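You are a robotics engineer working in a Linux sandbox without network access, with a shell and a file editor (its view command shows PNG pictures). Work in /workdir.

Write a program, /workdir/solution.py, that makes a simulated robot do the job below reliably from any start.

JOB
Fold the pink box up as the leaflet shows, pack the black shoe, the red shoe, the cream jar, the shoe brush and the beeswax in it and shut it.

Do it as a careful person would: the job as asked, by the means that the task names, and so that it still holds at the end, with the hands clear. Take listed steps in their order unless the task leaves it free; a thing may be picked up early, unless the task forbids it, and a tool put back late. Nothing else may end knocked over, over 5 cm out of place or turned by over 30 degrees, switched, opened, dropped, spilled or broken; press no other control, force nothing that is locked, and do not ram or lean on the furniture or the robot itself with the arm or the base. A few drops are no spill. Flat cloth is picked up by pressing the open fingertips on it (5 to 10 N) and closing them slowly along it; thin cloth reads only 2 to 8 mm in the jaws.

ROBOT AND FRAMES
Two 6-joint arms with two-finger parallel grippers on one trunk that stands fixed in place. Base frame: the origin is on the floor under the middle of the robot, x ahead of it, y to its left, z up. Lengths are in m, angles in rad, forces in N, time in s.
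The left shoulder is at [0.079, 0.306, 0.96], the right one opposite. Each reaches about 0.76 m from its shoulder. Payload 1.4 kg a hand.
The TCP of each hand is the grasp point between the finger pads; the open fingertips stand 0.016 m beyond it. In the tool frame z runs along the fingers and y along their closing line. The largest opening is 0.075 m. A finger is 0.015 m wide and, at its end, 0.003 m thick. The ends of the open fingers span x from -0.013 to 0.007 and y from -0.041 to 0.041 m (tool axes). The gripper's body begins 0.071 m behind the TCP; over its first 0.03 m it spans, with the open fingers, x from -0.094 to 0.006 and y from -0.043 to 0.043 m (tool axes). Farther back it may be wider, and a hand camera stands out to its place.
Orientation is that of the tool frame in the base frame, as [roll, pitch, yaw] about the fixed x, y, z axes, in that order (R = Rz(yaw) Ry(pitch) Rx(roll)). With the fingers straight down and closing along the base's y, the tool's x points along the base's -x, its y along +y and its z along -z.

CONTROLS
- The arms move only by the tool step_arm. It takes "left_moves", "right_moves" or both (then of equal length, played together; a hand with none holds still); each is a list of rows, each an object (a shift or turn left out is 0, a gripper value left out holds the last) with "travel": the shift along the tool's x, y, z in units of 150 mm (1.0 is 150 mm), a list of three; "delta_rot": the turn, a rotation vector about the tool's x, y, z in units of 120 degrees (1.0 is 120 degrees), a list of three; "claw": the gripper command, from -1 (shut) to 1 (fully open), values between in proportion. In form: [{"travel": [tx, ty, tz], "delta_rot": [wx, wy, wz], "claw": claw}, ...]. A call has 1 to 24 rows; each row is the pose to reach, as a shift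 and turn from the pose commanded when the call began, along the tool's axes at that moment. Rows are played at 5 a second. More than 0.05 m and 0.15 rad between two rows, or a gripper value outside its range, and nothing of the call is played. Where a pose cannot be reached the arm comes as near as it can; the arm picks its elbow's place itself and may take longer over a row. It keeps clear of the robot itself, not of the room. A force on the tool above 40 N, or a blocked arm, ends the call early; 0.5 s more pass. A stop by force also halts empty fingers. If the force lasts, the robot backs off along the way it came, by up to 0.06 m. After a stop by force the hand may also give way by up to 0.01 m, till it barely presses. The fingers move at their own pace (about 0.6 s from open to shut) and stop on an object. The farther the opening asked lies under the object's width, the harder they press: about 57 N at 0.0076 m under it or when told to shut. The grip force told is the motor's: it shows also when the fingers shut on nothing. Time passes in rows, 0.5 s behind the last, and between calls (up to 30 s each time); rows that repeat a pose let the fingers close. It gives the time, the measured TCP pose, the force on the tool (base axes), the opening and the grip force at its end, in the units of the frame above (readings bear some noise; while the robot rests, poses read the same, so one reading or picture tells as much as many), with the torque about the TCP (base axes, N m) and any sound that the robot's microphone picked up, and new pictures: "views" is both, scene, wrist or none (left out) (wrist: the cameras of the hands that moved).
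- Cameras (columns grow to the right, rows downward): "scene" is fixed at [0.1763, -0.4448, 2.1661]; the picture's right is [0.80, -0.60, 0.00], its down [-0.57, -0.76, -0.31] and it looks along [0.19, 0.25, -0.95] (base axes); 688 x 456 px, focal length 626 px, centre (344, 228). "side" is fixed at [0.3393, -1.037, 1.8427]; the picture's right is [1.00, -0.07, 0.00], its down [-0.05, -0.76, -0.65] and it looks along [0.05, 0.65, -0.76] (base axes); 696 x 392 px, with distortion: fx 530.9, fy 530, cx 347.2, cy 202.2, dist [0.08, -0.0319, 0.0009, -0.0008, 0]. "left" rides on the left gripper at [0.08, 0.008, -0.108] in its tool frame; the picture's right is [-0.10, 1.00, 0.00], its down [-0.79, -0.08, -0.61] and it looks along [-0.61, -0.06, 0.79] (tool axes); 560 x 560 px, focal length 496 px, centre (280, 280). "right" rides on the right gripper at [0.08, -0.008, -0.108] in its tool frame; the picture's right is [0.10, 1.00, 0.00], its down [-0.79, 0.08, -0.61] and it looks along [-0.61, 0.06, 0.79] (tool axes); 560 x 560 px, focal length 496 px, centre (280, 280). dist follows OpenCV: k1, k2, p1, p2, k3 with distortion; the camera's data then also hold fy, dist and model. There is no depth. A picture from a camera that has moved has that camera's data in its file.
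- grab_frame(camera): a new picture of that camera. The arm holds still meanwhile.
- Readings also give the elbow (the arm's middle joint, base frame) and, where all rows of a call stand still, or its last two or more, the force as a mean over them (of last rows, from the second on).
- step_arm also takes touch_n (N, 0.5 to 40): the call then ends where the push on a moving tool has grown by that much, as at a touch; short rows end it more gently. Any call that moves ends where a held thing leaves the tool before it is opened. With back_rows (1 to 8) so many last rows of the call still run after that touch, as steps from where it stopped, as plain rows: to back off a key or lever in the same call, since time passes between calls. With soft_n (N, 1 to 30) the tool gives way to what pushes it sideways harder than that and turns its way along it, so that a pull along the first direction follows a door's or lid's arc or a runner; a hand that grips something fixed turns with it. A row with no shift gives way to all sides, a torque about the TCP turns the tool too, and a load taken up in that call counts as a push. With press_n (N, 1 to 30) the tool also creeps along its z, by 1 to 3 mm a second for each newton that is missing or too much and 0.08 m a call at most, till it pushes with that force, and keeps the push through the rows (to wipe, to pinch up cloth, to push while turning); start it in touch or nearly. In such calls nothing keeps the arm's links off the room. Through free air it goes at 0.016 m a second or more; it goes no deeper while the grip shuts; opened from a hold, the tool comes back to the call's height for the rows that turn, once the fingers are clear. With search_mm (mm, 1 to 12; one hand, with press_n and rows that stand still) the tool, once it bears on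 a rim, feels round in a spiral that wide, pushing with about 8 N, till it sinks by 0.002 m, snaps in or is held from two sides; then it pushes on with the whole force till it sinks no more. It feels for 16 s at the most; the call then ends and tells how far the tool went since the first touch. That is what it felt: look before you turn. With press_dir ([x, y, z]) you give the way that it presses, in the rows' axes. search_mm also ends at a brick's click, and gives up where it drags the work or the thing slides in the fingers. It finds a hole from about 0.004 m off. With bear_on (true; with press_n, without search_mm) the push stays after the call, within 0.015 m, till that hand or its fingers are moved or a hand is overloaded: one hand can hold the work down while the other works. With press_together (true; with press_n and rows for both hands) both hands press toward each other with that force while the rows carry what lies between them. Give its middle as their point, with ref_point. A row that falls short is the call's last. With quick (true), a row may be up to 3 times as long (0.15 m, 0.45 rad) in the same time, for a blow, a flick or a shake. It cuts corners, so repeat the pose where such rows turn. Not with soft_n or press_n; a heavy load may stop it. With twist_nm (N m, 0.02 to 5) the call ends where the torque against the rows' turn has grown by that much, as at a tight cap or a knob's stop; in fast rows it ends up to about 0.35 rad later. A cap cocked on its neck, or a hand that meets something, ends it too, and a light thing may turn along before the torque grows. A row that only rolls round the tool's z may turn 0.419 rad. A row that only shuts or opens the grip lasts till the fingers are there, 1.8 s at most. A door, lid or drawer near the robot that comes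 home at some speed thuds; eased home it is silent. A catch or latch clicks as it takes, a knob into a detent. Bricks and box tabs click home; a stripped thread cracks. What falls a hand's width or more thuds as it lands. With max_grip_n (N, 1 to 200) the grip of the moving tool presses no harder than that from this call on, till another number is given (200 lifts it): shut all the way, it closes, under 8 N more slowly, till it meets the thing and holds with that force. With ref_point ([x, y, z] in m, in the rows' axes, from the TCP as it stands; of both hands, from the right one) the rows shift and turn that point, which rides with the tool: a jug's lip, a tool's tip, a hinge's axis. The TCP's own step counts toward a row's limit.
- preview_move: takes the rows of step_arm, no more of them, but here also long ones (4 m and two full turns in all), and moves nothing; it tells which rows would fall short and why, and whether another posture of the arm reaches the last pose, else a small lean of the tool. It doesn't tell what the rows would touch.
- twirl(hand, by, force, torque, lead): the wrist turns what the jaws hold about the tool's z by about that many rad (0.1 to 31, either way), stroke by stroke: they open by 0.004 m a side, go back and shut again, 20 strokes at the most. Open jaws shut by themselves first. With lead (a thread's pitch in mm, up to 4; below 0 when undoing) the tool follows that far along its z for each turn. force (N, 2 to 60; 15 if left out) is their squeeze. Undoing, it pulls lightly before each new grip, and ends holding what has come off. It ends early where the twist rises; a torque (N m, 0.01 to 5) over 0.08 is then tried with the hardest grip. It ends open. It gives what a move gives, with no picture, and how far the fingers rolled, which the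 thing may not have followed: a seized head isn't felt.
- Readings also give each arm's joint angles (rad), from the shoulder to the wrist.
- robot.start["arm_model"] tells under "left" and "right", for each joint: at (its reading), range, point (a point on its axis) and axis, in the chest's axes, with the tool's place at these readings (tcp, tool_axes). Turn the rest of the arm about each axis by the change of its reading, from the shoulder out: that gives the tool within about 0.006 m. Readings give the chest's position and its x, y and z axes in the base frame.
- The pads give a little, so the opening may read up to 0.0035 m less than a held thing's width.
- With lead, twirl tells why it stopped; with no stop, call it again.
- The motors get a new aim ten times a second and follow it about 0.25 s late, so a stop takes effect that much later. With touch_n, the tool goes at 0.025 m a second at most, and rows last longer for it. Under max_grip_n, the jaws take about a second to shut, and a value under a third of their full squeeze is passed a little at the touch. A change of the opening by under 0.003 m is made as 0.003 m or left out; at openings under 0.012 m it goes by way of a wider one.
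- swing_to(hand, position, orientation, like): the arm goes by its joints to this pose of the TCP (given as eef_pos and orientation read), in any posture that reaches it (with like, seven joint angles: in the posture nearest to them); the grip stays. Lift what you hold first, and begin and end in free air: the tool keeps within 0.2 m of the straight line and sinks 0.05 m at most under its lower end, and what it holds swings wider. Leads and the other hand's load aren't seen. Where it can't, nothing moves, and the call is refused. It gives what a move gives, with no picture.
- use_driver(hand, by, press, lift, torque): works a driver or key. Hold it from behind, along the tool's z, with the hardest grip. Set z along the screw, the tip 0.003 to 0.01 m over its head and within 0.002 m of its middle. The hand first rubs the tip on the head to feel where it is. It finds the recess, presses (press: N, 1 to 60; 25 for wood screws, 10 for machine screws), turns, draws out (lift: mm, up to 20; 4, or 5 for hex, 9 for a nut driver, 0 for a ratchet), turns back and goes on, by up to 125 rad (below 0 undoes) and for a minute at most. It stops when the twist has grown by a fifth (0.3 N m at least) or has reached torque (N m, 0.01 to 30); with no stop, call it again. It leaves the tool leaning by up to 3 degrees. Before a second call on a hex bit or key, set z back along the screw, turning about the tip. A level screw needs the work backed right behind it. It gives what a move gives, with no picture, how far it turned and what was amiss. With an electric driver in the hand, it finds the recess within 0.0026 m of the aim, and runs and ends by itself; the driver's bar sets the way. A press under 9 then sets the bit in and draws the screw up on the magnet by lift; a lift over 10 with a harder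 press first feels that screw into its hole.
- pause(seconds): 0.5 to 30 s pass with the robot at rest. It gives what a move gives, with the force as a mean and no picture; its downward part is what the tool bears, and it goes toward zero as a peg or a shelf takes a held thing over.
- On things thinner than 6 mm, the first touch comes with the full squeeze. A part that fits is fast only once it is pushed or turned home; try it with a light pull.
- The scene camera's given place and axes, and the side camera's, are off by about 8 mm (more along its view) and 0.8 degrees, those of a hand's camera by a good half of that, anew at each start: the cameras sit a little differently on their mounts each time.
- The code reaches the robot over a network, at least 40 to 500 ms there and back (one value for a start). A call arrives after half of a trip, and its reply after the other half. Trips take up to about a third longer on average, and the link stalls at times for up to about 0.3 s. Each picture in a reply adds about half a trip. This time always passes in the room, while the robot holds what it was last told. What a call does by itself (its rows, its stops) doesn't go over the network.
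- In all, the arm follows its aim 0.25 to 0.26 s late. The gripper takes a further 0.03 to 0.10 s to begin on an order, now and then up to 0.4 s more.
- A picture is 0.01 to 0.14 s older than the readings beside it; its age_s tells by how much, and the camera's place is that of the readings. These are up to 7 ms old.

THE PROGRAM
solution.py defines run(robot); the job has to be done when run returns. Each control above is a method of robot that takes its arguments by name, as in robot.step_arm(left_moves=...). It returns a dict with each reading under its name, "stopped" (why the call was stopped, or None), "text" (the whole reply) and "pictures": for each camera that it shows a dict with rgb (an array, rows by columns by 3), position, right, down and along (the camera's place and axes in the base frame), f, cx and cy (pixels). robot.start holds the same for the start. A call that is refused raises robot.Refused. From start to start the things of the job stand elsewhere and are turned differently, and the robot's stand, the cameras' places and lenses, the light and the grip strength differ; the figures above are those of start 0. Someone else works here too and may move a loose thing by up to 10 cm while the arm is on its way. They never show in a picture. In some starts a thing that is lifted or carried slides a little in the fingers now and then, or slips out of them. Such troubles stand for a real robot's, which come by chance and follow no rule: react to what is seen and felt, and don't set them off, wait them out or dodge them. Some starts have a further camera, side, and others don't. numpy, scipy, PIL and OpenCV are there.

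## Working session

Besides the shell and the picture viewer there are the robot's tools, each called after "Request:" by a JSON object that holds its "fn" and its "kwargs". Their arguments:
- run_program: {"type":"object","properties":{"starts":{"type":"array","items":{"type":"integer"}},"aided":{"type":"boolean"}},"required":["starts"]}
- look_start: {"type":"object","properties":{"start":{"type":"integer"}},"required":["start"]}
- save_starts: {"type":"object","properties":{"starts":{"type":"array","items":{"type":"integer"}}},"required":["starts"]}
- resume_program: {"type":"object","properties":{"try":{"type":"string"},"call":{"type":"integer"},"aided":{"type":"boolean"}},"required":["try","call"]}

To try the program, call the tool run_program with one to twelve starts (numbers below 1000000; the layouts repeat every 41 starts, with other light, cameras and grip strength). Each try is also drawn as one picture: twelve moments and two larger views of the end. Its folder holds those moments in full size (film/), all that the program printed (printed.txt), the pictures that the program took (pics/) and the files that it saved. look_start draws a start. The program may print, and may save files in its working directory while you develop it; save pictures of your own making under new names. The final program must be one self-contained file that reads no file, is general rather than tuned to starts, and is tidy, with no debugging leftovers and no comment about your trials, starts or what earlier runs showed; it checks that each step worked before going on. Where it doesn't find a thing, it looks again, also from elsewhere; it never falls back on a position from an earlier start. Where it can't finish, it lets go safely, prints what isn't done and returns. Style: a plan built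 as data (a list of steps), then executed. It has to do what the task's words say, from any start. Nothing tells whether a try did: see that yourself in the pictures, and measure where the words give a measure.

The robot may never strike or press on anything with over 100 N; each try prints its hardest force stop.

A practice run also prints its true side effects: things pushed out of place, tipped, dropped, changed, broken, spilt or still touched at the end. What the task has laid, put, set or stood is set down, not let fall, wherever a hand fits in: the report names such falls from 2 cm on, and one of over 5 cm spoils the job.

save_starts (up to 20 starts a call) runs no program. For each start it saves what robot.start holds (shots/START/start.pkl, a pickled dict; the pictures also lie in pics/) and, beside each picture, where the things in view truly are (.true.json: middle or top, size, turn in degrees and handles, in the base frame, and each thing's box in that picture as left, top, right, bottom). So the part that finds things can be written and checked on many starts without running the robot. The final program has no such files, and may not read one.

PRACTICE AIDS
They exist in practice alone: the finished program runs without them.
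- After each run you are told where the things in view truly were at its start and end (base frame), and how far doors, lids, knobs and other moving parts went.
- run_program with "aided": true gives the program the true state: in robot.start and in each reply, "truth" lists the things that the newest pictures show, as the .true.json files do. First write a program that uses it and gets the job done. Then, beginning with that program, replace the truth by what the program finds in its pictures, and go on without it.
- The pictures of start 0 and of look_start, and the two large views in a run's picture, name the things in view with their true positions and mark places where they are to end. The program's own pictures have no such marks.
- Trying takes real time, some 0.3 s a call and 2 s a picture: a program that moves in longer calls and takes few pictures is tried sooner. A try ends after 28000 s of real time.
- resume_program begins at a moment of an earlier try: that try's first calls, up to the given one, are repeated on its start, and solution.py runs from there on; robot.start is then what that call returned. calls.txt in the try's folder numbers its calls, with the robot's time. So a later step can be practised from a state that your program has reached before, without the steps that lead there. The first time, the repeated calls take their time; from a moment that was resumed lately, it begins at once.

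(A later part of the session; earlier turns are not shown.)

View /workdir/v/a.png

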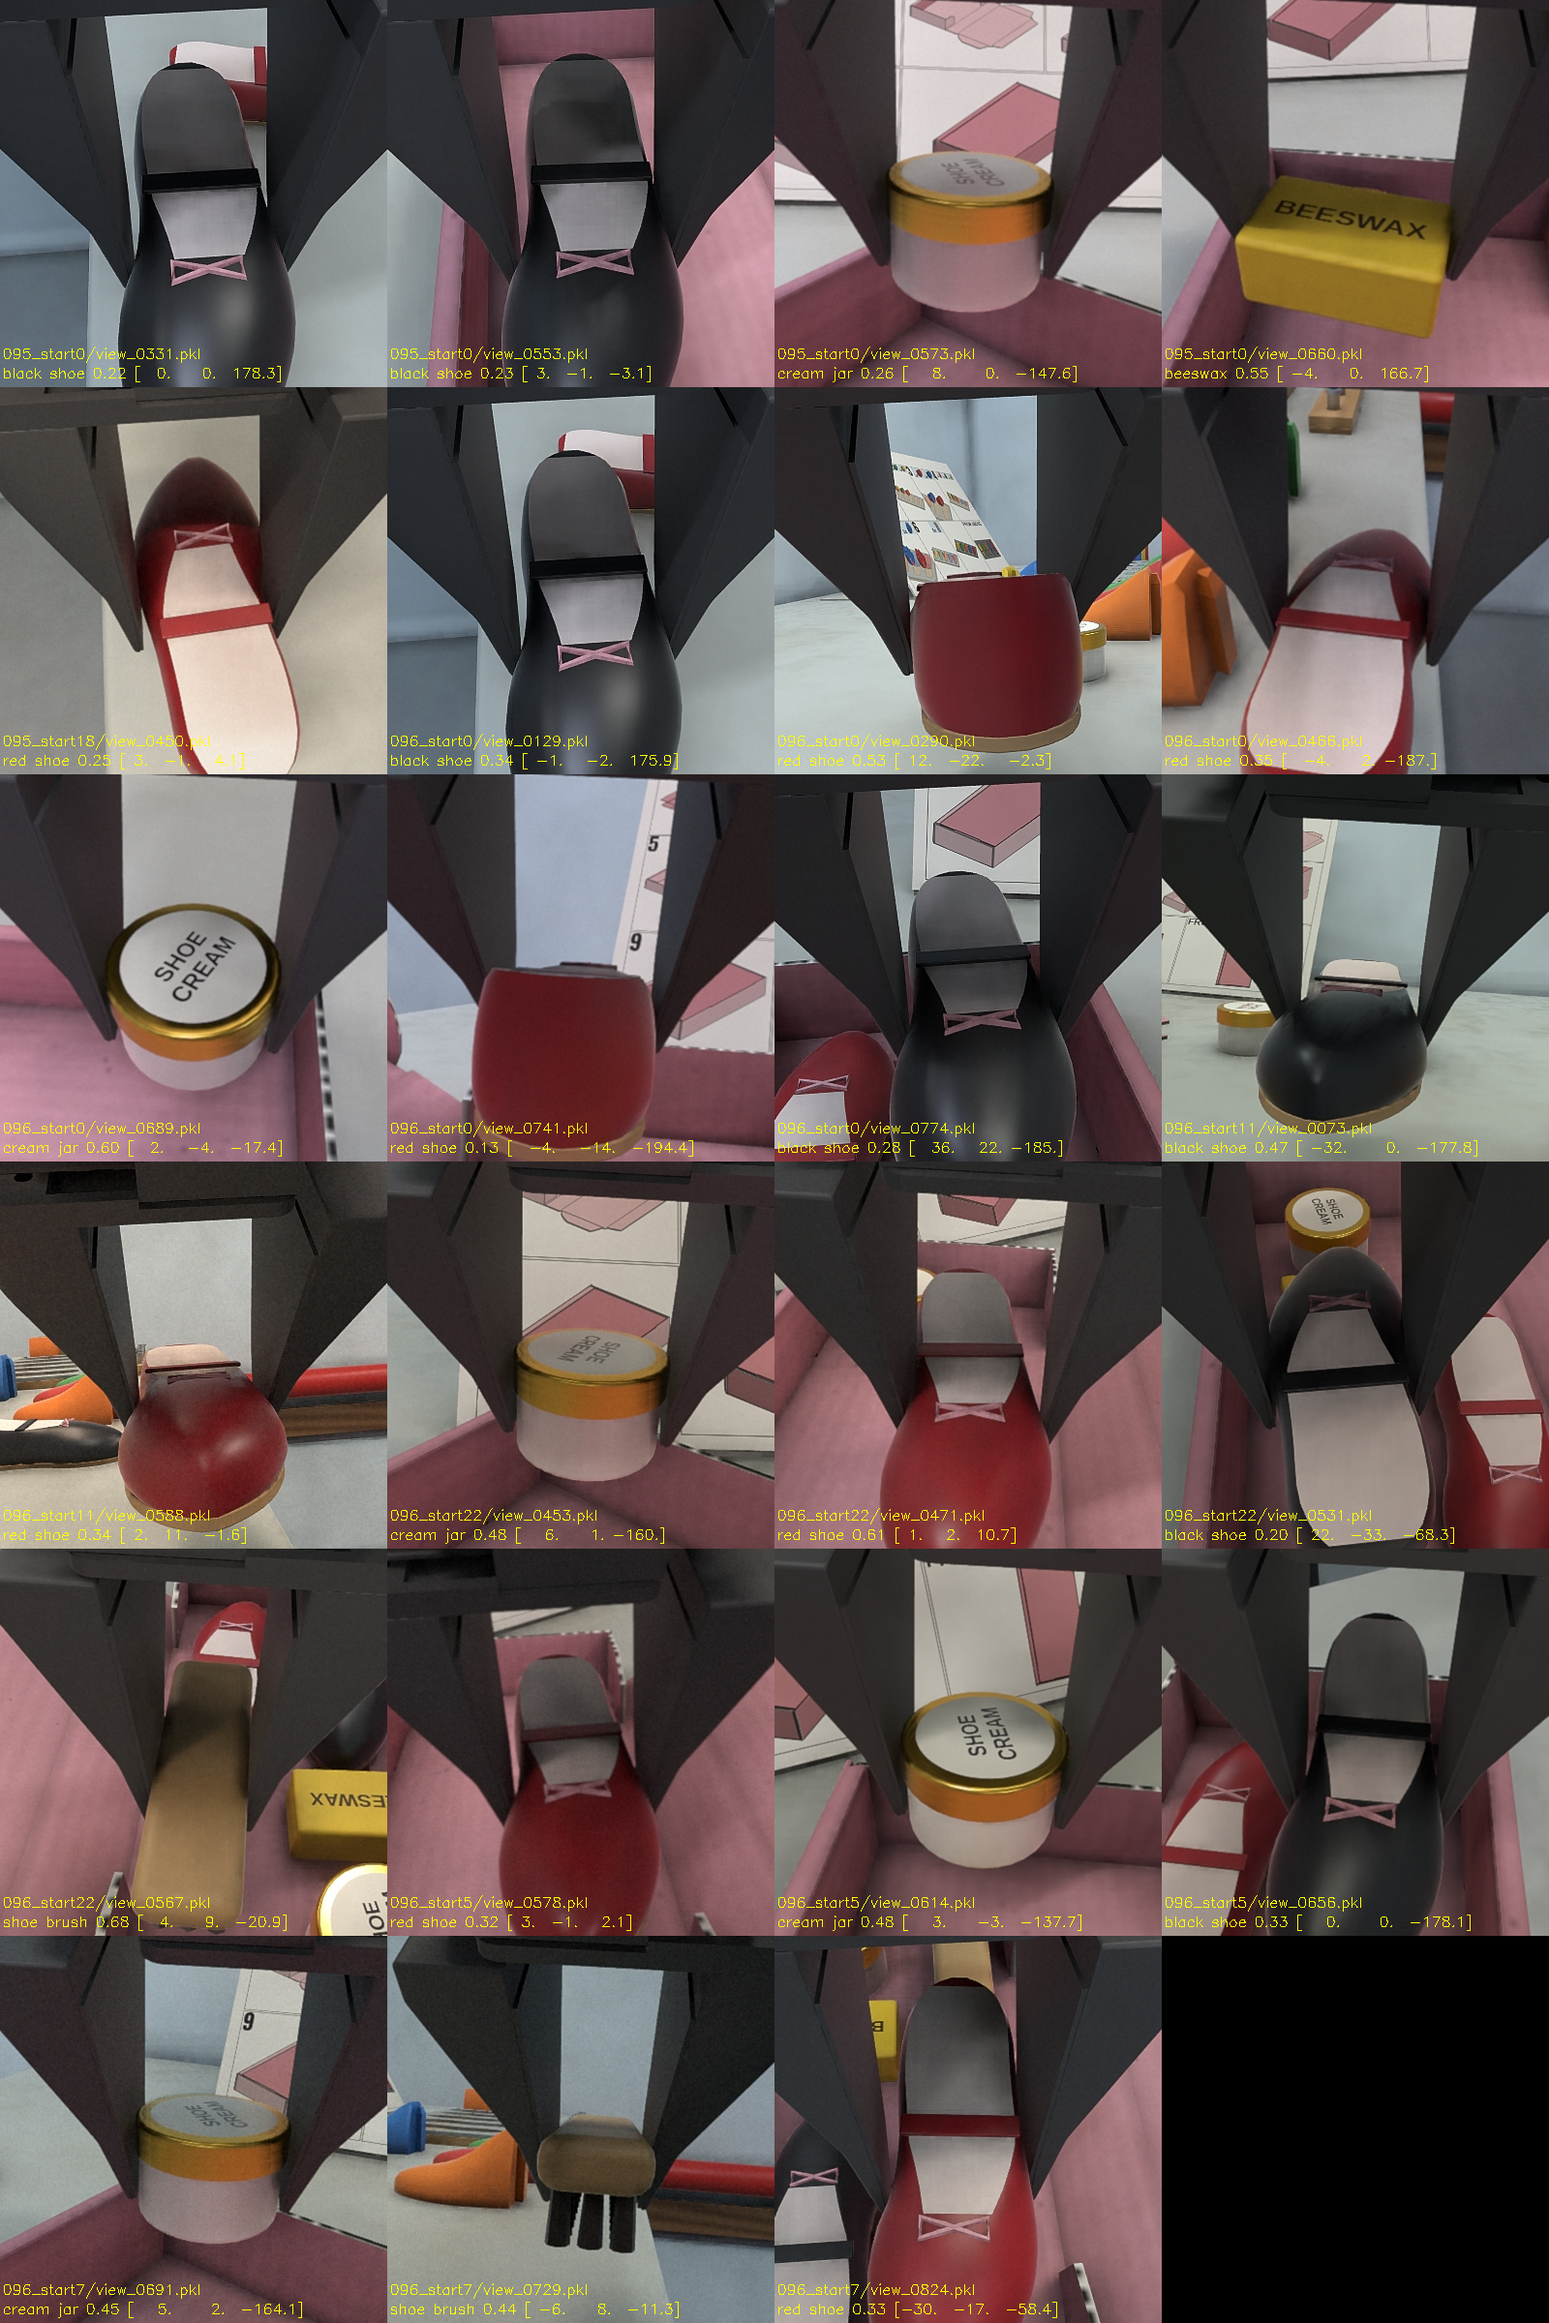

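```bash
cd /workdir; sed -n 272,276p runs/096_start5/calls.txt; cat dryrun.py; cat alldry.sh; cat empty.py; tail -45 v/alldry.txt | cut -c1-200
```

```text
272 411.0 s pause
273 414.2 s step_arm
274 415.6 s step_arm
275 416.8 s step_arm
276 419.0 s step_arm
# python3 dryrun.py N [N...]: the whole plan against an ideal robot, with the surroundings seen in saved start N
import json, pickle, sys, time, os, traceback
src = ''.join(open('/workdir/src/' + f).read() for f in sorted(os.listdir('/workdir/src')) if f.endswith('.py')) + open('/workdir/dev.py').read()
open('/tmp/dry_src.py', 'w').write(src); exec(compile(src, '/tmp/dry_src.py', 'exec'))
verbose = os.environ.get('V')
class R:
    class Refused(Exception): pass
_rp = Arm.read_pose
Arm.read_pose = lambda s: forward(s.hand, s.plan(s.goal)[0]) if hasattr(s, 'trim') else _rp(s)
Arm.gap = lambda s: max(s.goal.gap, 2) if hasattr(s, 'trim') else 75
Arm.push = lambda s: s.goal.force
Arm.resume0 = Arm.resume
def _res(s):
    if not hasattr(s, 'trim'): s.resume0()
Arm.resume = _res
def fake(s, name, **a):
    DEV.calls += 1
    for k in ('left_moves', 'right_moves'):
        last = np.eye(4)
        for m in a.get(k, []):
            p = nudge(np.r_[np.array(m['travel'])*150, np.array(m['delta_rot'])*120]); d = inverse(last) @ p; last = p
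            if not (np.linalg.norm(d[:3,3]) < 50 and np.linalg.norm(turn_of(d)) < 8.59): LOG.append('ROW TOO LONG %s %s %s' % (d[:3,3], turn_of(d), [f.name for f in traceback.extract_stack()[-6:-1]]))
    return dict(stopped=None, text='')
Cell.call = fake
LOG = []
def print(*a):
    if not str(a[0]).startswith((' ', 'CHECK')): LOG.append(' '.join(map(str, a)))
def truth_world(cell, n):
    T = {t['name']: t for t in json.load(open(f'/workdir/shots/{n}/pics/000_scene.true.json'))['things']}
    cell.near_edge, cell.left_edge, leaf, _ = pickle.load(open('/workdir/v/layouts.pkl', 'rb'))[int(n) if int(n) != 37 else 1]
    b = T['pink box inside']; cell.world.state[:3] = b['top'][0] * 1000, b['top'][1] * 1000, b['yaw']
    lasts = [(cell.near_edge + x, cell.left_edge + y) for x in (135, 280) for y in (-902, -990, -1075)]
    cell.fixtures = np.concatenate([apply(box_at(*leaf), LEAFLET)] + [apply(box_at(*l, 0), grid(range(-40, 41, 10), range(-24, 25, 8), (2, 28, 55))) for l in (lasts[:3] + lasts[4:])])
    for k in THINGS:
        t = T[k]; cell.things[k] = box_at(*(np.array(t['centre'][:2]) * 1000), t['yaw'] + (0 if t['size'][0] >= t['size'][1] else 90))
    cell.look = lambda c: None
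def survey(cell, surroundings=False):
    if not len(cell.fixtures):
        truth_world(cell, R.n)
        LOG.append('near %.0f left %.0f box %s %s' % (cell.near_edge, cell.left_edge, cell.world.state[:3], {n[:3]: np.round(place_of(p)).astype(int).tolist() for n, p in cell.things.items()}))
    park(cell)
def calibrate(cell, hand):
    for p in calibration_views(cell, hand, 14)[:7]: travel(cell.arms[hand], p)
    cell.arms[hand].calibrated = True
check_box = show = checkpoint = lambda *a: None
look_for = lambda cell, view, name, expected: expected
def expect(c, t):
    if not c and any(k in t for k in ('no place', 'no way', 'cannot')): raise Stuck(t)
_withdraw = withdraw
def withdraw(cell):
    e = sys.exc_info()[2]
    if e: LOG.append('      at ' + ' '.join('%s:%d' % (f.name, f.lineno) for f in traceback.extract_tb(e)[2:]))
    for a in cell.arms.values(): a.load = None
    _withdraw(cell)
for n in sys.argv[1:] if __name__ == '__main__' else ():
    R.n = n; R.start = pickle.load(open(f'/workdir/shots/{n}/start.pkl', 'rb')); LOG.clear(); DEV.calls = DEV.stage = 0
    t = time.time()
    try: run(R())
    except Exception: LOG.append(traceback.format_exc())
    open(f'/workdir/v/dry_{n}.txt', 'w').write('\n'.join(LOG) + '\n')
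    if verbose: _print('\n'.join(LOG))
    sc = [int(l.split('score ')[1].split()[0]) for l in LOG if l.startswith('== DO')]
    _print(n, LOG[-1][:60].strip(), '| calls', DEV.calls, 'cpu %.0f' % (time.time()-t), 'legs', sum('== leg' in l for l in LOG), 'aside', sum('== aside' in l for l in LOG), 'setbacks', sum('Setback' in l for l in LOG), 'long', sum('TOO LONG' in l for l in LOG), 'scores', *sc, flush=True)
#!/bin/bash
cd /workdir; export OMP_NUM_THREADS=1
seq ${1:-0} ${2:-40} | xargs -P2 -I{} sh -c 'timeout 150 python3 dryrun.py {} || echo {} TIMEOUT' > v/alldry.txt
sort -n v/alldry.txt | sed 's/The box is folded, packed and shut./ok/' | cut -c1-150

0 The box is folded, packed and shut. | calls 438 cpu 12 legs 7 aside 5 setbacks 0 long 0 scores 21 15 14 14 22 22 20 16 17 22 16 13 19 21 16 15 12 18 7 17
2 The box is folded, packed and shut. | calls 430 cpu 12 legs 6 aside 2 setbacks 0 long 0 scores 20 17 14 14 22 22 20 20 14 22 16 13 19 22 21 15 14 13 18
1 Not done: fold the four ears in; fold the front wall up, ove | calls 147 cpu 26 legs 14 aside 1 setbacks 11 long 0 scores 20 18 14 14 22
3 The box is folded, packed and shut. | calls 482 cpu 21 legs 10 aside 10 setbacks 0 long 0 scores 22 22 14 14 22 19 18 18 18 22 17 13 16 20 19 13 12 12 15 15 16
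4 The box is folded, packed and shut. | calls 487 cpu 23 legs 11 aside 3 setbacks 1 long 0 scores 19 14 14 14 19 16 19 22 17 22 17 13 16 20 18 16 14 15 18
6 Not done: pack the things; shut the lid | calls 416 cpu 28 legs 9 aside 4 setbacks 8 long 0 scores 20 14 12 14 22 22 20 18 13 20 16 13 19 19 20 12 21 15
5 Not done: fold the four ears in; fold the front wall up, ove | calls 158 cpu 59 legs 4 aside 1 setbacks 10 long 0 scores 20 17 14 14 22 18
7 The box is folded, packed and shut. | calls 442 cpu 31 legs 7 aside 4 setbacks 0 long 0 scores 20 17 14 14 22 22 20 20 14 22 16 13 19 21 16 12 18 16 13 18
8 Not done: fold the four ears in; fold the front wall up, ove | calls 139 cpu 36 legs 14 aside 1 setbacks 11 long 0 scores 21 17 14 14 22
10 The box is folded, packed and shut. | calls 472 cpu 18 legs 10 aside 7 setbacks 0 long 0 scores 18 16 14 14 22 22 22 18 18 22 17 13 16 17 22 14 12 14 13 18
9 Not done: fold up the sides; fold the four ears in; fold the | calls 18 cpu 54 legs 12 aside 0 setbacks 12 long 0 scores
11 The box is folded, packed and shut. | calls 484 cpu 20 legs 10 aside 7 setbacks 0 long 0 scores 21 15 14 14 22 19 22 20 17 22 16 13 19 22 19 16 12 18 15 16
12 The box is folded, packed and shut. | calls 439 cpu 17 legs 7 aside 2 setbacks 0 long 0 scores 20 14 12 14 22 20 22 18 14 22 17 13 16 17 20 18 12 9 21
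13 The box is folded, packed and shut. | calls 457 cpu 11 legs 9 aside 3 setbacks 0 long 0 scores 22 22 14 14 22 22 19 17 18 22 17 13 16 20 22 18 16 15 18
14 The box is folded, packed and shut. | calls 432 cpu 11 legs 7 aside 1 setbacks 0 long 0 scores 17 20 14 11 19 13 22 18 18 22 17 13 16 17 20 16 13 13 18
15 The box is folded, packed and shut. | calls 473 cpu 16 legs 11 aside 3 setbacks 0 long 0 scores 22 21 14 14 19 22 19 20 17 22 17 13 16 20 22 14 13 15 18
16 The box is folded, packed and shut. | calls 448 cpu 15 legs 8 aside 2 setbacks 0 long 0 scores 17 17 14 14 22 22 20 19 17 22 16 13 19 22 21 15 15 11 18
18 The box is folded, packed and shut. | calls 439 cpu 13 legs 7 aside 5 setbacks 0 long 0 scores 13 14 12 14 22 20 22 18 14 22 17 13 16 20 18 20 12 22 15 18
17 The box is folded, packed and shut. | calls 471 cpu 16 legs 11 aside 2 setbacks 0 long 0 scores 21 14 17 14 19 13 19 18 17 22 17 13 16 19 22 16 14 15 18
20 The box is folded, packed and shut. | calls 458 cpu 15 legs 8 aside 3 setbacks 0 long 0 scores 20 17 14 14 22 22 20 20 14 22 16 13 19 19 18 20 15 13 18
19 Not done: pack the things; shut the lid | calls 361 cpu 32 legs 5 aside 1 setbacks 9 long 0 scores 20 17 14 14 22 21 20 20 13 22 16 13 19 20 21 15 13
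21 Not done: pack the things; shut the lid | calls 435 cpu 20 legs 14 aside 3 setbacks 11 long 0 scores 17 21 14 11 22 19 21 20 18 22 17 13 16 22 18 18 17
22 The box is folded, packed and shut. | calls 452 cpu 14 legs 10 aside 1 setbacks 0 long 0 scores 22 21 14 14 19 22 21 18 13 19 17 13 16 17 22 16 16 13 18
23 The box is folded, packed and shut. | calls 479 cpu 19 legs 8 aside 17 setbacks 0 long 0 scores 20 14 11 14 22 22 20 18 13 20 16 13 19 21 13 12 13 12 18 12 16 17
24 The box is folded, packed and shut. | calls 460 cpu 19 legs 9 aside 3 setbacks 0 long 0 scores 17 14 12 14 22 22 19 17 18 22 17 13 16 20 19 17 16 15 18
25 Not done: pack the things; shut the lid | calls 395 cpu 21 legs 8 aside 2 setbacks 9 long 0 scores 20 14 11 14 22 22 20 18 13 20 16 13 19 19 21 16 14
26 The box is folded, packed and shut. | calls 431 cpu 15 legs 6 aside 2 setbacks 0 long 0 scores 20 17 14 14 22 21 20 20 13 22 16 13 19 19 19 15 14 13 18
27 The box is folded, packed and shut. | calls 423 cpu 14 legs 6 aside 1 setbacks 0 long 0 scores 20 16 14 14 22 21 20 20 13 22 16 13 19 22 21 16 14 13 18
28 The box is folded, packed and shut. | calls 459 cpu 17 legs 9 aside 3 setbacks 0 long 0 scores 20 15 14 14 22 22 17 19 18 22 16 13 19 22 21 14 14 13 18
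29 The box is folded, packed and shut. | calls 443 cpu 18 legs 9 aside 1 setbacks 0 long 0 scores 20 14 11 14 22 22 20 18 18 22 17 13 16 22 18 16 14 13 17
30 The box is folded, packed and shut. | calls 437 cpu 16 legs 8 aside 1 setbacks 0 long 0 scores 17 17 14 14 22 22 20 19 17 22 16 13 19 22 21 16 14 13 18
31 The box is folded, packed and shut. | calls 476 cpu 15 legs 8 aside 6 setbacks 0 long 0 scores 19 14 14 14 19 16 22 17 18 22 17 13 16 20 15 15 12 11 18
32 The box is folded, packed and shut. | calls 445 cpu 15 legs 9 aside 2 setbacks 0 long 0 scores 17 20 14 11 22 22 19 17 18 22 17 13 16 22 18 16 13 13 18
33 The box is folded, packed and shut. | calls 444 cpu 18 legs 8 aside 2 setbacks 0 long 0 scores 20 16 14 14 22 22 17 19 18 22 16 13 19 22 21 18 16 13 18
34 The box is folded, packed and shut. | calls 423 cpu 16 legs 7 aside 1 setbacks 0 long 0 scores 20 16 14 11 22 20 22 18 14 22 17 13 16 20 22 15 13 11 18
35 The box is folded, packed and shut. | calls 445 cpu 15 legs 8 aside 2 setbacks 0 long 0 scores 20 14 12 14 22 22 19 17 18 22 17 13 16 18 22 16 13 13 18
37 Not done: fold the four ears in; fold the front wall up, ove | calls 119 cpu 28 legs 13 aside 0 setbacks 11 long 0 scores 20 18 14 14 22
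36 Not done: fold the four ears in; fold the front wall up, ove | calls 185 cpu 43 legs 14 aside 3 setbacks 10 long 0 scores 20 19 14 14 22 17
38 The box is folded, packed and shut. | calls 450 cpu 14 legs 7 aside 6 setbacks 0 long 0 scores 21 15 14 14 22 22 20 16 17 22 16 13 19 21 16 16 12 18 10 17
40 The box is folded, packed and shut. | calls 468 cpu 13 legs 9 aside 3 setbacks 0 long 0 scores 21 17 14 14 22 20 19 17 17 22 16 13 19 20 19 15 13 11 17
39 Not done: fold the four ears in; fold the front wall up, ove | calls 157 cpu 32 legs 4 aside 1 setbacks 10 long 0 scores 20 19 14 14 22 13
```

```bash
cd /workdir; cat > z1.py <<'E'
def run(robot):
    cell = begin(robot); arm = cell.arms['left']
    def say(tag, r):
        _print(tag, 't%.1f' % r['time'], arm.read_pose()[:3, 3], np.degrees(arm.joints()), [l[:300] for l in r['text'].split('\n') if not l.startswith(('left_', 'right_', 'time', 'chest', 'taken'))])
    def rows(l): return cell.call('step_arm', left_moves=[dict(travel=[x / 150, 0, z / 150], delta_rot=[0, 0, w / 120]) for x, z, w in l])
    p = shift(420, 330, 800) @ upright('left', (420, 330), 0, 0, 100)
    arm.swing(Pose(p, 0.0)); say('start', cell.readings)
    say('press', rows([(0, z, 0) for z in (20, 40, 55, 65, 65)]))
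    s = np.sign(turn_of(inverse(p) @ shift(420, 330, 800) @ upright('left', (420, 330), 0, 0, 110))[2])
    say('mid short', rows([(0, 0, s * w) for w in (6, 12, 18, 24, 30, 24, 18, 12, 6, 0, 0, 0)]))
    say('zero', rows([(0, 0, 0)] * 2))
    say('end short', rows([(0, 0, s * w) for w in (6, 12, 18, 24, 30, 36)]))
    say('zero', rows([(0, 0, 0)] * 2))
    say('back', rows([(0, -z, -s * w) for z, w in ((0, 6), (0, 12), (0, 18), (20, 24), (40, 30), (65, 36))]))
E
./mk.sh z1.py; (for i in $(seq 30); do ps aux --sort=-rss | head -4 | cut -c1-150; sleep 2; done > v/ps.txt 2>&1 &) ; V=1 python3 dryrun.py 1 | cut -c1-170 | head -40
```

```text
== STAGE 0 calibrate the arms
near 157 left 305 box [ 344. -221.    8.] {'bla': [405, 192, 3], 'red': [219, 231, -171], 'cre': [224, -447, -135], 'sho': [494, -509, 100], 'bee': [475, -415, 65]}
== STAGE 1 fold up the sides
== station [ 290.  -165.   -82.5] 2.27
== leg [ 344. -221.    8.] [ 295.7 -170.9  -73. ] 18 of 20 [(array([-95., 130.]), 0), (array([142., -94.]), 0)]
== leg [ 295.7 -170.9  -73. ] [ 290.  -165.   -82.5] 3 of 3 [(array([-142.,   88.]), 0), (array([133., 175.]), 0)]
== DO left side score 20 at [ 290.  -165.   -82.5] SideStroke l{sense-1, along0, pitch20} Hold r{}
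== DO right side score 18 at [ 290.  -165.   -82.5] SideStroke r{sense1, along0, pitch20} Hold l{}
== DO left side score 14 at [ 290.  -165.   -82.5] Clamp r{sense-1, along0, pitch0}
== station [ 300. -120.  -90.] -0.07
== leg [ 290.  -165.   -82.5] [ 300. -120.  -90.] 4 of 4 left
== DO right side score 14 at [ 300. -120.  -90.] Clamp r{sense1, along0, pitch0}
== STAGE 2 fold the four ears in
== DO left back ear score 22 at [ 300. -120.  -90.] Grip l{pitch90, sense1, ahead0} Hold r{}
== station [ 370.    15.  -172.5] 2.26
== leg [ 300. -120.  -90.] [ 370.    15.  -172.5] 41 of 41 left
== aside black shoe 14 right [405. 192.   3.] [ 366. -454.  120.]
Setback: there is no place to put the red shoe aside
      at easiest_first:2305 bring_box:2064 make_room:1905 expect:48
== station [ 350.   45. -180.] 2.28
== leg [ 300. -120.  -90.] [ 350.   45. -180.] 41 of 41 left
Setback: there is no place to put the red shoe aside
      at easiest_first:2305 bring_box:2064 make_room:1905 expect:48
== station [ 370.   75. -180.] 2.24
== leg [ 300. -120.  -90.] [ 370.   75. -180.] 40 of 40 left
Setback: there is no place to put the red shoe aside
      at easiest_first:2305 bring_box:2064 make_room:1905 expect:48
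== station [ 360.  120. -180.] 2.20
== leg [ 300. -120.  -90.] [ 360.  120. -180.] 38 of 38 left
Setback: there is no place to put the red shoe aside
      at easiest_first:2305 bring_box:2064 make_room:1905 expect:48
== station [ 440.  150. -180.] 2.25
== leg [ 300. -120.  -90.] [ 404.  154. -180.] 38 of 40 left
Setback: there is no place to put the red shoe aside
      at easiest_first:2305 bring_box:2064 make_room:1905 expect:48
== station [420.  105.  172.5] 2.27
== leg [ 300. -120.  -90.] [392.  127.  172.5] 39 of 41 left
Setback: there is no place to put the red shoe aside
      at easiest_first:2305 bring_box:2064 make_room:1905 expect:48
== station [ 380.  150. -180.] 2.17
```

Request:
{"fn": "run_program", "kwargs": {"starts": [18], "aided": true}}

```text
start 18: the program ran to its end; ended at 13 s after 8 calls; force stops 0; side effects: none; picture: runs/097_start18/film.png
truly, at the start (base frame, m): pink box middle [0.369, -0.078, 0.741], turned -2.0 degrees; black shoe middle [0.467, 0.286, 0.755], turned 96.0 degrees; pink box inside top [0.369, -0.077, 0.743], turned -2.0 degrees; red shoe middle [0.308, 0.339, 0.755], turned -48.0 degrees; cream jar middle [0.199, -0.373, 0.755], turned 26.0 degrees; shoe brush middle [0.521, -0.323, 0.753], turned -135.0 degrees; beeswax middle [0.433, -0.295, 0.751], turned -139.0 degrees; pink box inner wall middle [0.363, -0.215, 0.741], turned to 0.0 degrees (shut 90.0, open 0.0); pink box wall top middle [0.364, -0.192, 0.741], turned to -0.0 degrees (shut 90.0, open 0.0); pink box front wall middle [0.365, -0.168, 0.741], turned to -0.0 degrees (shut 90.0, open 0.0); pink box left front ear middle [0.223, -0.164, 0.741], turned to 0.0 degrees (shut 90.0, open 0.0); pink box left side middle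 [0.227, -0.072, 0.741], turned to 0.0 degrees (shut 90.0, open 0.0); pink box right front ear middle [0.507, -0.175, 0.741], turned to 0.0 degrees (shut 90.0, open 0.0); orange last forepart middle [0.326, -0.445, 0.767], turned -90.0 degrees; pink box right side middle [0.511, -0.084, 0.741], turned to 0.0 degrees (shut 90.0, open 0.0); pink box back wall middle [0.372, 0.011, 0.741], turned to -0.0 degrees (shut 90.0, open 0.0)
truly, at the end (base frame, m): pink box middle [0.369, -0.078, 0.741], turned -2.0 degrees; black shoe middle [0.486, 0.344, 0.755], turned 97.0 degrees; pink box inside top [0.369, -0.077, 0.743], turned -2.0 degrees; red shoe middle [0.308, 0.339, 0.755], turned -48.0 degrees; cream jar middle [0.199, -0.373, 0.755], turned 26.0 degrees; shoe brush middle [0.521, -0.323, 0.753], turned -135.0 degrees; beeswax middle [0.433, -0.295, 0.751], turned -139.0 degrees; pink box lid flap middle [0.379, 0.176, 0.741], turned to 0.0 degrees (shut 90.0, open 0.0); pink box inner wall middle [0.363, -0.215, 0.741], turned to 0.0 degrees (shut 90.0, open 0.0); pink box wall top middle [0.364, -0.192, 0.741], turned to -0.0 degrees (shut 90.0, open 0.0); pink box front wall middle [0.365, -0.168, 0.741], turned to -0.0 degrees (shut 90.0, open 0.0); pink box left front ear middle [0.223, -0.164, 0.741], turned to 0.0 degrees (shut 90.0, open 0.0); pink box lid middle [0.376, 0.096, 0.741], turned to -0.0 degrees (shut 90.0, open 0.0); pink box right lid wing middle [0.508, 0.093, 0.741], turned to 0.0 degrees (shut 90.0, open 0.0); pink box left side middle [0.227, -0.072, 0.741], turned to 0.0 degrees (shut 90.0, open 0.0); pink box right front ear middle [0.507, -0.175, 0.741], turned to 0.0 degrees (shut 90.0, open 0.0)
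truly, parts that move: pink box inner wall turns from 90 (shut) to 0 (open) degrees: 0 at the start, 0 to 0 on the way, 0 at the end; pink box wall top turns from 90 (shut) to 0 (open) degrees: -0 at the start, -0 to -0 on the way, -0 at the end; pink box front wall turns from 90 (shut) to 0 (open) degrees: -0 at the start, -0 to -0 on the way, -0 at the end; pink box left front ear turns from 90 (shut) to 0 (open) degrees: 0 at the start, 0 to 0 on the way, 0 at the end; pink box left side turns from 90 (shut) to 0 (open) degrees: 0 at the start, 0 to 0 on the way, 0 at the end; pink box right front ear turns from 90 (shut) to 0 (open) degrees: 0 at the start, 0 to 0 on the way, 0 at the end; pink box right side turns from 90 (shut) to 0 (open) degrees: 0 at the start, 0 to 0 on the way, 0 at the end; pink box back wall turns from 90 (shut) to 0 (open) degrees: -0 at the start, -0 to -0 on the way, -0 at the end
start t3.2 [422.7 330.8 802.8] [ 11.9  29.6  19.6  40.   -0.2 -92.9] ["left joints allow a turn about the tool's z of: [3.84, -0.349]"]
press t5.2 [423.6 331.4 754.6] [ 12.   36.4  22.1  30.4  -0.2 -92.9] ["left joints allow a turn about the tool's z of: [3.84, -0.349]"]
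mid short t7.1 [422.4 332.8 753.7] [  11.8   34.4   26.3   29.1   -1.  -116.6] ['left hand out of reach, approached as far as the arm can: row 5 (row 5: joint 6 at its end (1 is at the shoulder); short by 0.001 m and 0.105 rad)', "left joints allow a turn about the tool's z of: [4.189, 0.0]"]
zero t8.4 [422.3 332.8 753.7] [  11.8   34.4   26.4   29.1   -1.  -116.5] ["left joints allow a turn about the tool's z of: [4.189, 0.0]"]
end short t9.6 [422.3 332.9 753.7] [  11.8   34.4   26.4   29.1   -1.  -116.5] ['left hand out of reach, approached as far as the arm can: row 1 (row 1: joint 6 at its end (1 is at the shoulder); short by 0.001 m and 0.105 rad)', "left joints allow a turn about the tool's z of: [4.189, 0.0]"]
zero t10.9 [422.3 332.9 753.7] [  11.8   34.3   26.5   29.    -0.9 -116.6] ["left joints allow a turn about the tool's z of: [4.189, 0.0]"]
back t13.0 [422.4 331.7 800.2] [ 12.2  31.7  17.1  40.7  -0.7 -81.6] ["left joints allow a turn about the tool's z of: [3.665, -0.524]"]
```

```bash
cd /workdir
grep -v "^USER" v/ps.txt | awk '{print $3,$4,$6,$11,$12,$13}' | sort | uniq -c | sort -rn | head -8; python3 - <<'E'
import cv2,json,numpy as np
im=cv2.imread('/workdir/start0/pics/000_side.png'); c=json.load(open('/workdir/start0/pics/000_side.json')); print(c)
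k=3; big=cv2.resize(im[60:392,0:420],None,fx=k,fy=k,interpolation=cv2.INTER_CUBIC); big=np.clip((big/255.)**0.6*255,0,255).astype(np.uint8)
R=np.c_[c['right'],c['down'],c['along']]; 
def px(p):
    q=(np.array(p)/1000-c['position'])@R; u,_=cv2.projectPoints(q[None],np.zeros(3),np.zeros(3),np.array([[c['f'],0,c['cx']],[0,c['fy'],c['cy']],[0,0,1]]),np.array(c['dist'])); return tuple(int(v) for v in (u.ravel()-(0,60))*k)
for z,col in ((782,(0,0,255)),(870,(0,255,0))):
    for y in range(-430,431,43): cv2.circle(big,px((166,y,z)),2,col,-1)
cv2.imwrite('/workdir/v/a.png',big)
E
```

```text
     15 0.2 0.3 14348 /process_api --firecracker-init --addr
     14 0.0 0.1 5128 bash /dev/fd/3 
      9 0.2 0.3 14364 /process_api --firecracker-init --addr
      5 0.2 0.3 14808 /process_api --firecracker-init --addr
{'position': [0.3393, -1.037, 1.8427], 'right': [0.9975, -0.0711, 0.0], 'down': [-0.0539, -0.7562, -0.6521], 'along': [0.0464, 0.6504, -0.7581], 'f': 530.9, 'cx': 347.2, 'cy': 202.2, 'fy': 530.0, 'dist': [0.08, -0.0319, 0.0009, -0.0008, 0], 'model': 'radial', 'age_s': 0.089}
```

View /workdir/v/a.png

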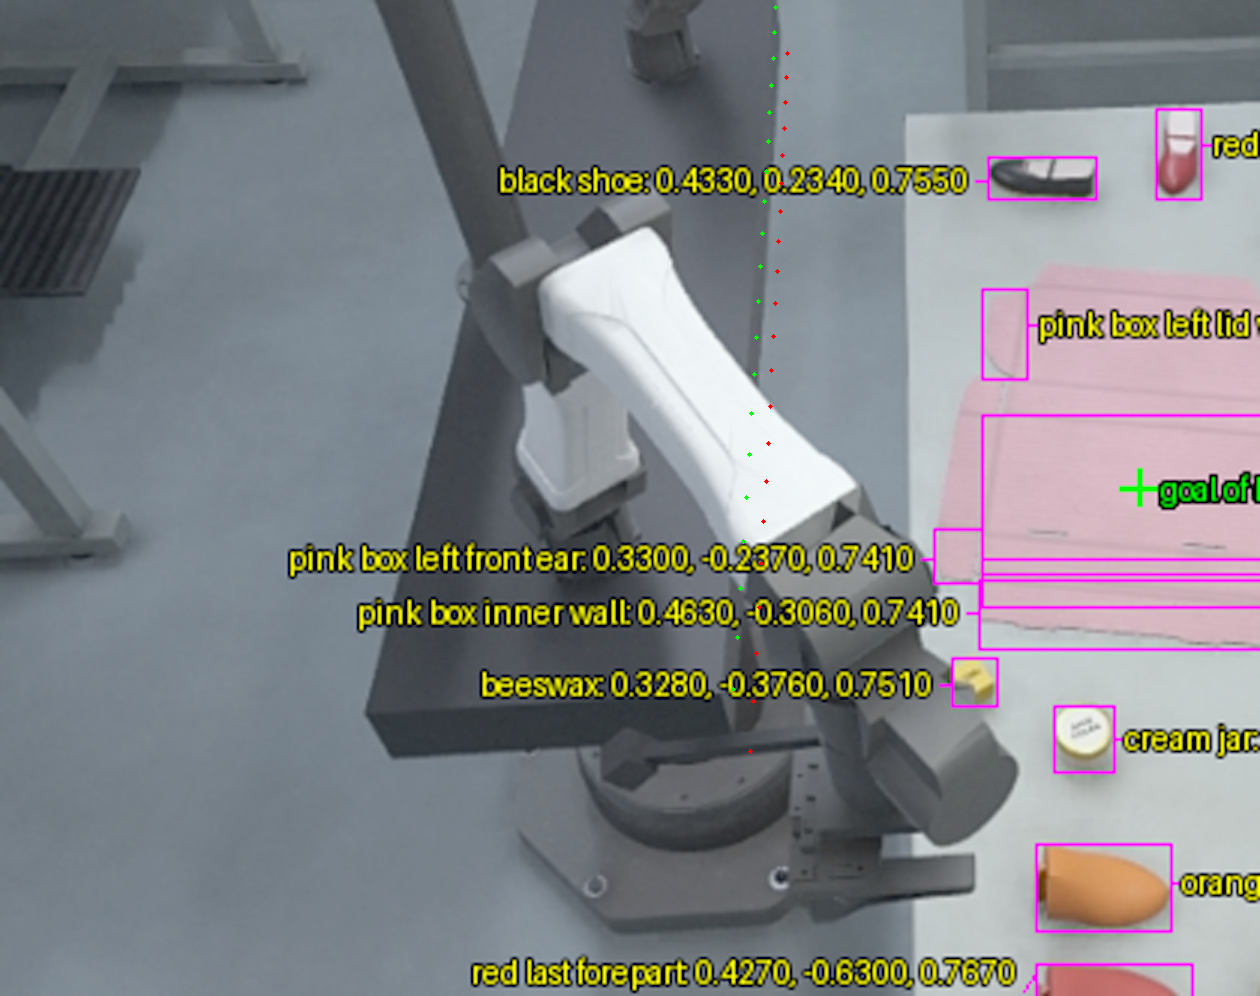

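```bash
cd /workdir; python3 - <<'E'
import cv2,json,numpy as np,pickle,glob
I=[]
for n in range(12):
    s=pickle.load(open(f'/workdir/shots/{n}/start.pkl','rb'))
    if 'side' not in s['pictures']: continue
    c=s['pictures']['side']; R=np.c_[c['right'],c['down'],c['along']]
    ys=np.arange(930,730,-1.); xs=np.arange(-150,230,1.)
    P=np.stack(np.meshgrid(xs,[-440.],ys,indexing='ij'),-1)[:,0].transpose(1,0,2)
    q=(P/1000-c['position'])@R; u,_=cv2.projectPoints(q.reshape(-1,3),np.zeros(3),np.zeros(3),np.array([[c['f'],0,c['cx']],[0,c['fy'],c['cy']],[0,0,1]]),np.array(c['dist'])); u=u.reshape(P.shape[0],P.shape[1],2).astype(np.float32)
    im=cv2.remap(c['rgb'],u[...,0],u[...,1],cv2.INTER_CUBIC); im=np.clip((im/255.)**0.5*300,0,255).astype(np.uint8)
    for z in (782,870): im[int(930-z),::6]=(255,0,0)
    im[::6,316]=(255,0,0); I.append(im)
    # scene: top face on plane z
I=I[:6]; cv2.imwrite('/workdir/v/a.png',np.vstack([np.hstack(I[:3]),np.hstack(I[3:6])])[...,::-1] if len(I)==6 else np.hstack(I)[...,::-1])
E
```

```text
(no output)
```

View /workdir/v/a.png

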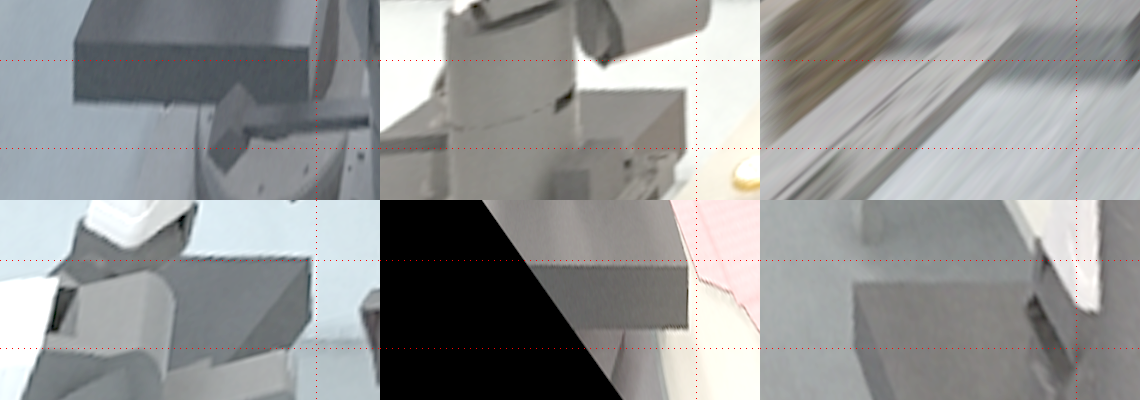

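```bash
cd /workdir
cp -r src old/src10; cat > /tmp/b.py <<'E'
import sys; sys.argv=['x']
exec(open('/workdir/dryrun.py').read().split("for n in sys.argv")[0])
for n in range(41):
    R.n=n; R.start=pickle.load(open(f'/workdir/shots/{n}/start.pkl','rb')); cell=Cell(R()); truth_world(cell,n)
    out=[]
    for name,p in cell.things.items():
        t=Transfers(cell,name,cell.obstacles(name))
        if t.hope<9: out.append('%s %s hope %.0f r%.0f'%(name,place_of(p),t.hope,min(length(p[:2,3]-f[:2,3]) for f in FOOT.values())))
    if out: _print(n,'near %.0f left %.0f'%(cell.near_edge,cell.left_edge),'leaf',pickle.load(open('/workdir/v/layouts.pkl','rb'))[n][2],*out,sep=' | ')
E
python3 /tmp/b.py; for n in 6 19 21 25 9; do echo "# $n"; head -2 v/dry_$n.txt | tail -1 | cut -c1-200; grep -B3 -m1 Setback v/dry_$n.txt | cut -c1-150; done
```

```text
0 | near 291 left 355 | leaf | [718. -52.  15.] | shoe brush [ 709. -358.   14.] hope 8 r652
3 | near 289 left 455 | leaf | [738. -18.   2.] | black shoe [668. 235. -74.] hope 6 r611 | beeswax [ 681. -281.  173.] hope 8 r621
6 | near 285 left 303 | leaf | [690.  -58.    6.5] | shoe brush [ 430. -528.   16.] hope 3 r435
9 | near 179 left 353 | leaf | [ 582. -226.   10.] | black shoe [217. 212. 101.] hope -1 r180
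10 | near 187 left 355 | leaf | [626.   28.    0.5] | shoe brush [ 638. -334.  -92.] hope 0 r579
18 | near 185 left 461 | leaf | [580. 114.   2.] | cream jar [ 199. -373.   26.] hope 7 r157
19 | near 245 left 363 | leaf | [650. -76.  17.] | shoe brush [ 393. -477.  -14.] hope -9 r377
21 | near 171 left 307 | leaf | [584. -90.  13.] | red shoe [195. 190. 101.] hope -inf r174
23 | near 287 left 357 | leaf | [ 726.  -144.     9.5] | shoe brush [ 365. -484.    2.] hope 2 r356
25 | near 287 left 305 | leaf | [ 750.  -174.    -7.5] | black shoe [ 669.  199. -101.] hope -inf r617
30 | near 187 left 405 | leaf | [658. -32.  -4.] | black shoe [363. 273.  14.] hope 4 r304 | red shoe [368. 351. 177.] hope 1 r312
31 | near 159 left 357 | leaf | [ 572.  -166.    -5.5] | cream jar [ 211. -376.  161.] hope 7 r169
36 | near 187 left 363 | leaf | [642.   50.   -2.5] | black shoe [288. 218. 178.] hope 8 r242
37 | near 157 left 305 | leaf | [ 528.  -160.    -4.5] | red shoe [190. 173.  96.] hope -inf r182
38 | near 289 left 309 | leaf | [ 766.  -206.     0.5] | shoe brush [ 690. -385.  -62.] hope 8 r636
39 | near 185 left 353 | leaf | [624.  -52.   14.5] | black shoe [ 340.  236. -168.] hope 9 r287 | red shoe [389. 316.  -3.] hope 3 r329
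# 6
near 285 left 303 box [ 482. -177.    7.] {'bla': [408, 159, -127], 'red': [589, 224, -32], 'cre': [662, -381, 91], 'sho': [430, -528, 16], 'bee': [407, -408, 18]}
== station [420. -75.  90.] 0.61
== leg [470. -15.  90.] [420. -75.  90.] 5 of 5 right
== DO black shoe score 15 at [420. -75.  90.] Pick r{skew0} Place r{skew0}
Setback: there is no place for the box at which the arms can go on
# 19
near 245 left 363 box [ 426. -143.  -11.] {'bla': [421, 212, 98], 'red': [525, 265, 27], 'cre': [514, -403, 36], 'sho': [393, -477, -14], 'bee': [371, -400, -7]}
== DO cream jar score 21 at [470. -15.  90.] Pick r{skew0} Place r{skew0}
== DO beeswax score 15 at [470. -15.  90.] Pick r{skew0} Place r{skew0}
== DO black shoe score 13 at [470. -15.  90.] Pick l{skew0} Place l{skew0}
Setback: there is no place for the box at which the arms can go on
# 21
near 171 left 307 box [ 353. -161.   -4.] {'bla': [452, 184, -140], 'red': [195, 190, 101], 'cre': [241, -394, 174], 'sho': [505, -409, -96], 'bee': [355, -457, -112]}
== DO right front ear score 22 at [ 370.  -120.    97.5] Grip l{pitch105, sense1, ahead0} Hold r{}
== station [ 350.  -15. -180.] 2.37
== leg [ 370.  -120.    97.5] [350. -15. 180.] 18 of 18 right
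Setback: there is no place to put the red shoe aside
# 25
near 287 left 305 box [ 500. -136.   19.] {'bla': [669, 199, -101], 'red': [520, 204, -39], 'cre': [429, -519, -52], 'sho': [520, -346, 17], 'bee': [353, -407, 138]}
== DO cream jar score 21 at [470. -15.  90.] Pick r{skew0} Place r{skew0}
== DO beeswax score 16 at [470. -15.  90.] Pick r{skew0} Place r{skew0}
== DO shoe brush score 14 at [470. -15.  90.] Pick r{skew15} Place r{skew0}
Setback: there is no place for the box at which the arms can go on
# 9
near 179 left 353 box [ 335. -151.  -16.] {'bla': [217, 212, 101], 'red': [358, 228, 13], 'cre': [243, -359, 52], 'sho': [330, -414, -74], 'bee': [479, -360, 32]}
== STAGE 1 fold up the sides
== station [300.  135.  -82.5] 1.94
== leg [ 335. -151.  -16.] [300.  135.  -82.5] 30 of 30 [(array([ 85., 252.]), 30), (array([105.,  88.]), 30)]
Setback: there is no place to put the black shoe aside
```

```bash
cd /workdir; cat > /tmp/c.py <<'E'
import sys; sys.argv=['x']
exec(open('/workdir/dryrun.py').read().split("for n in sys.argv")[0])
R.n=18; R.start=pickle.load(open(f'/workdir/shots/18/start.pkl','rb')); cell=Cell(R()); truth_world(cell,18); cell.fixtures=cell.fixtures+(100,0,0)
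A={n:0 for n in HINGES}; A.update({n:88 for n in HINGES if 'ear' in n or 'side' in n}); A.update({'front wall':90,'wall top':82,'inner wall':98,'back wall':30,'left wing':85,'right wing':85,'lid flap':68})
def test(tag,lean1,lean2,alongs,reach):
    def on_lid(self, slope, lean=None, back=-0.3, down=4.5):
        off=CARD/2
        return self.at(np.array([-6.3 if lean<=slope else 6.3,0,TIP]), off*sin(slope)-(reach-12.6*(lean>slope))*cos(slope), self.WALL+(reach-12.6*(lean>slope))*sin(slope)+off*cos(slope), lean, (back,-down))
    def outline(self):
        start=self.behind(self.rest-10)
        return [[Pose(shift(z=60)@start.tool,self.GAP),start,self.behind(70),self.behind(98),self.hooked(78)],
                [self.hooked(56),self.hooked(36),on_lid(self,31,-12),on_lid(self,28,15),on_lid(self,0,0,0,13)],
                [on_lid(self,26,lean1),on_lid(self,24,lean1,-8,22),on_lid(self,8,lean2,-4,16)]][self.phase]
    Sweep.outline=outline
    walls, frame = surface(A, family("back wall") + FRONT), crease_frame(A, "front wall")
    horns = [Shoehorn(frame, sense, pitch, al) for sense in (1, -1) for pitch in (-30, -20, -10, 0, 10, 20) for al in alongs]
    helps = (Ways(front_pinches(-100, -70, 70, 100), surface({**A, "back wall": 90, "lid": 12}, FRONT)), None, Ways(horns, surface({**A, "back wall": 90, "lid": 64}, FRONT + ["lid flap"])))
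    ph=[(Ways([Sweep(A, p)], walls), h) for p, h in enumerate(helps)]
    res=[]
    for yaw in (-30,-15,0,15,30,45,60):
        row=[]
        for x in (340,380,420,460):
            for y in (-60,0,60,120):
                s,w=arrange(cell,ph,box_at(x,y,yaw),0); row.append((s,x,y,(w[-1].along,w[-1].pitch,w[0].arm.hand[0]) if w else None))
        b=max(row,key=lambda r:r[0]); res.append('%d: n%d %.0f@%d,%d %s'%(yaw,sum(r[0]>12 for r in row),*b))
    _print(tag,*res,sep='\n   ')
test('now',45,45,(0,),63)
test('20/5',20,5,(-78,78),63)
test('20/20',20,20,(-78,-60,60,78),63)
E
python3 /tmp/c.py
```

```text
now
   -30: n0 1@340,-60 (0, 0, 'l')
   -15: n0 11@340,-60 (0, 0, 'l')
   0: n1 18@340,0 (0, 0, 'l')
   15: n1 16@460,120 (0, -20, 'l')
   30: n2 18@420,120 (0, -20, 'l')
   45: n0 0@340,-60 None
   60: n0 0@340,-60 None
20/5
   -30: n0 1@340,-60 (78, 20, 'l')
   -15: n0 11@340,-60 (78, 20, 'l')
   0: n1 15@340,0 (78, 20, 'l')
   15: n0 5@340,0 (78, 10, 'l')
   30: n0 0@340,-60 None
   45: n0 0@340,-60 None
   60: n0 0@340,-60 None
20/20
   -30: n0 1@340,-60 (78, 10, 'l')
   -15: n0 11@340,-60 (78, 10, 'l')
   0: n1 18@340,0 (78, 10, 'l')
   15: n0 7@460,120 (-78, 0, 'l')
   30: n0 7@380,60 (60, -30, 'l')
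   45: n0 1@460,120 (-60, -30, 'l')
   60: n0 0@340,-60 None
```

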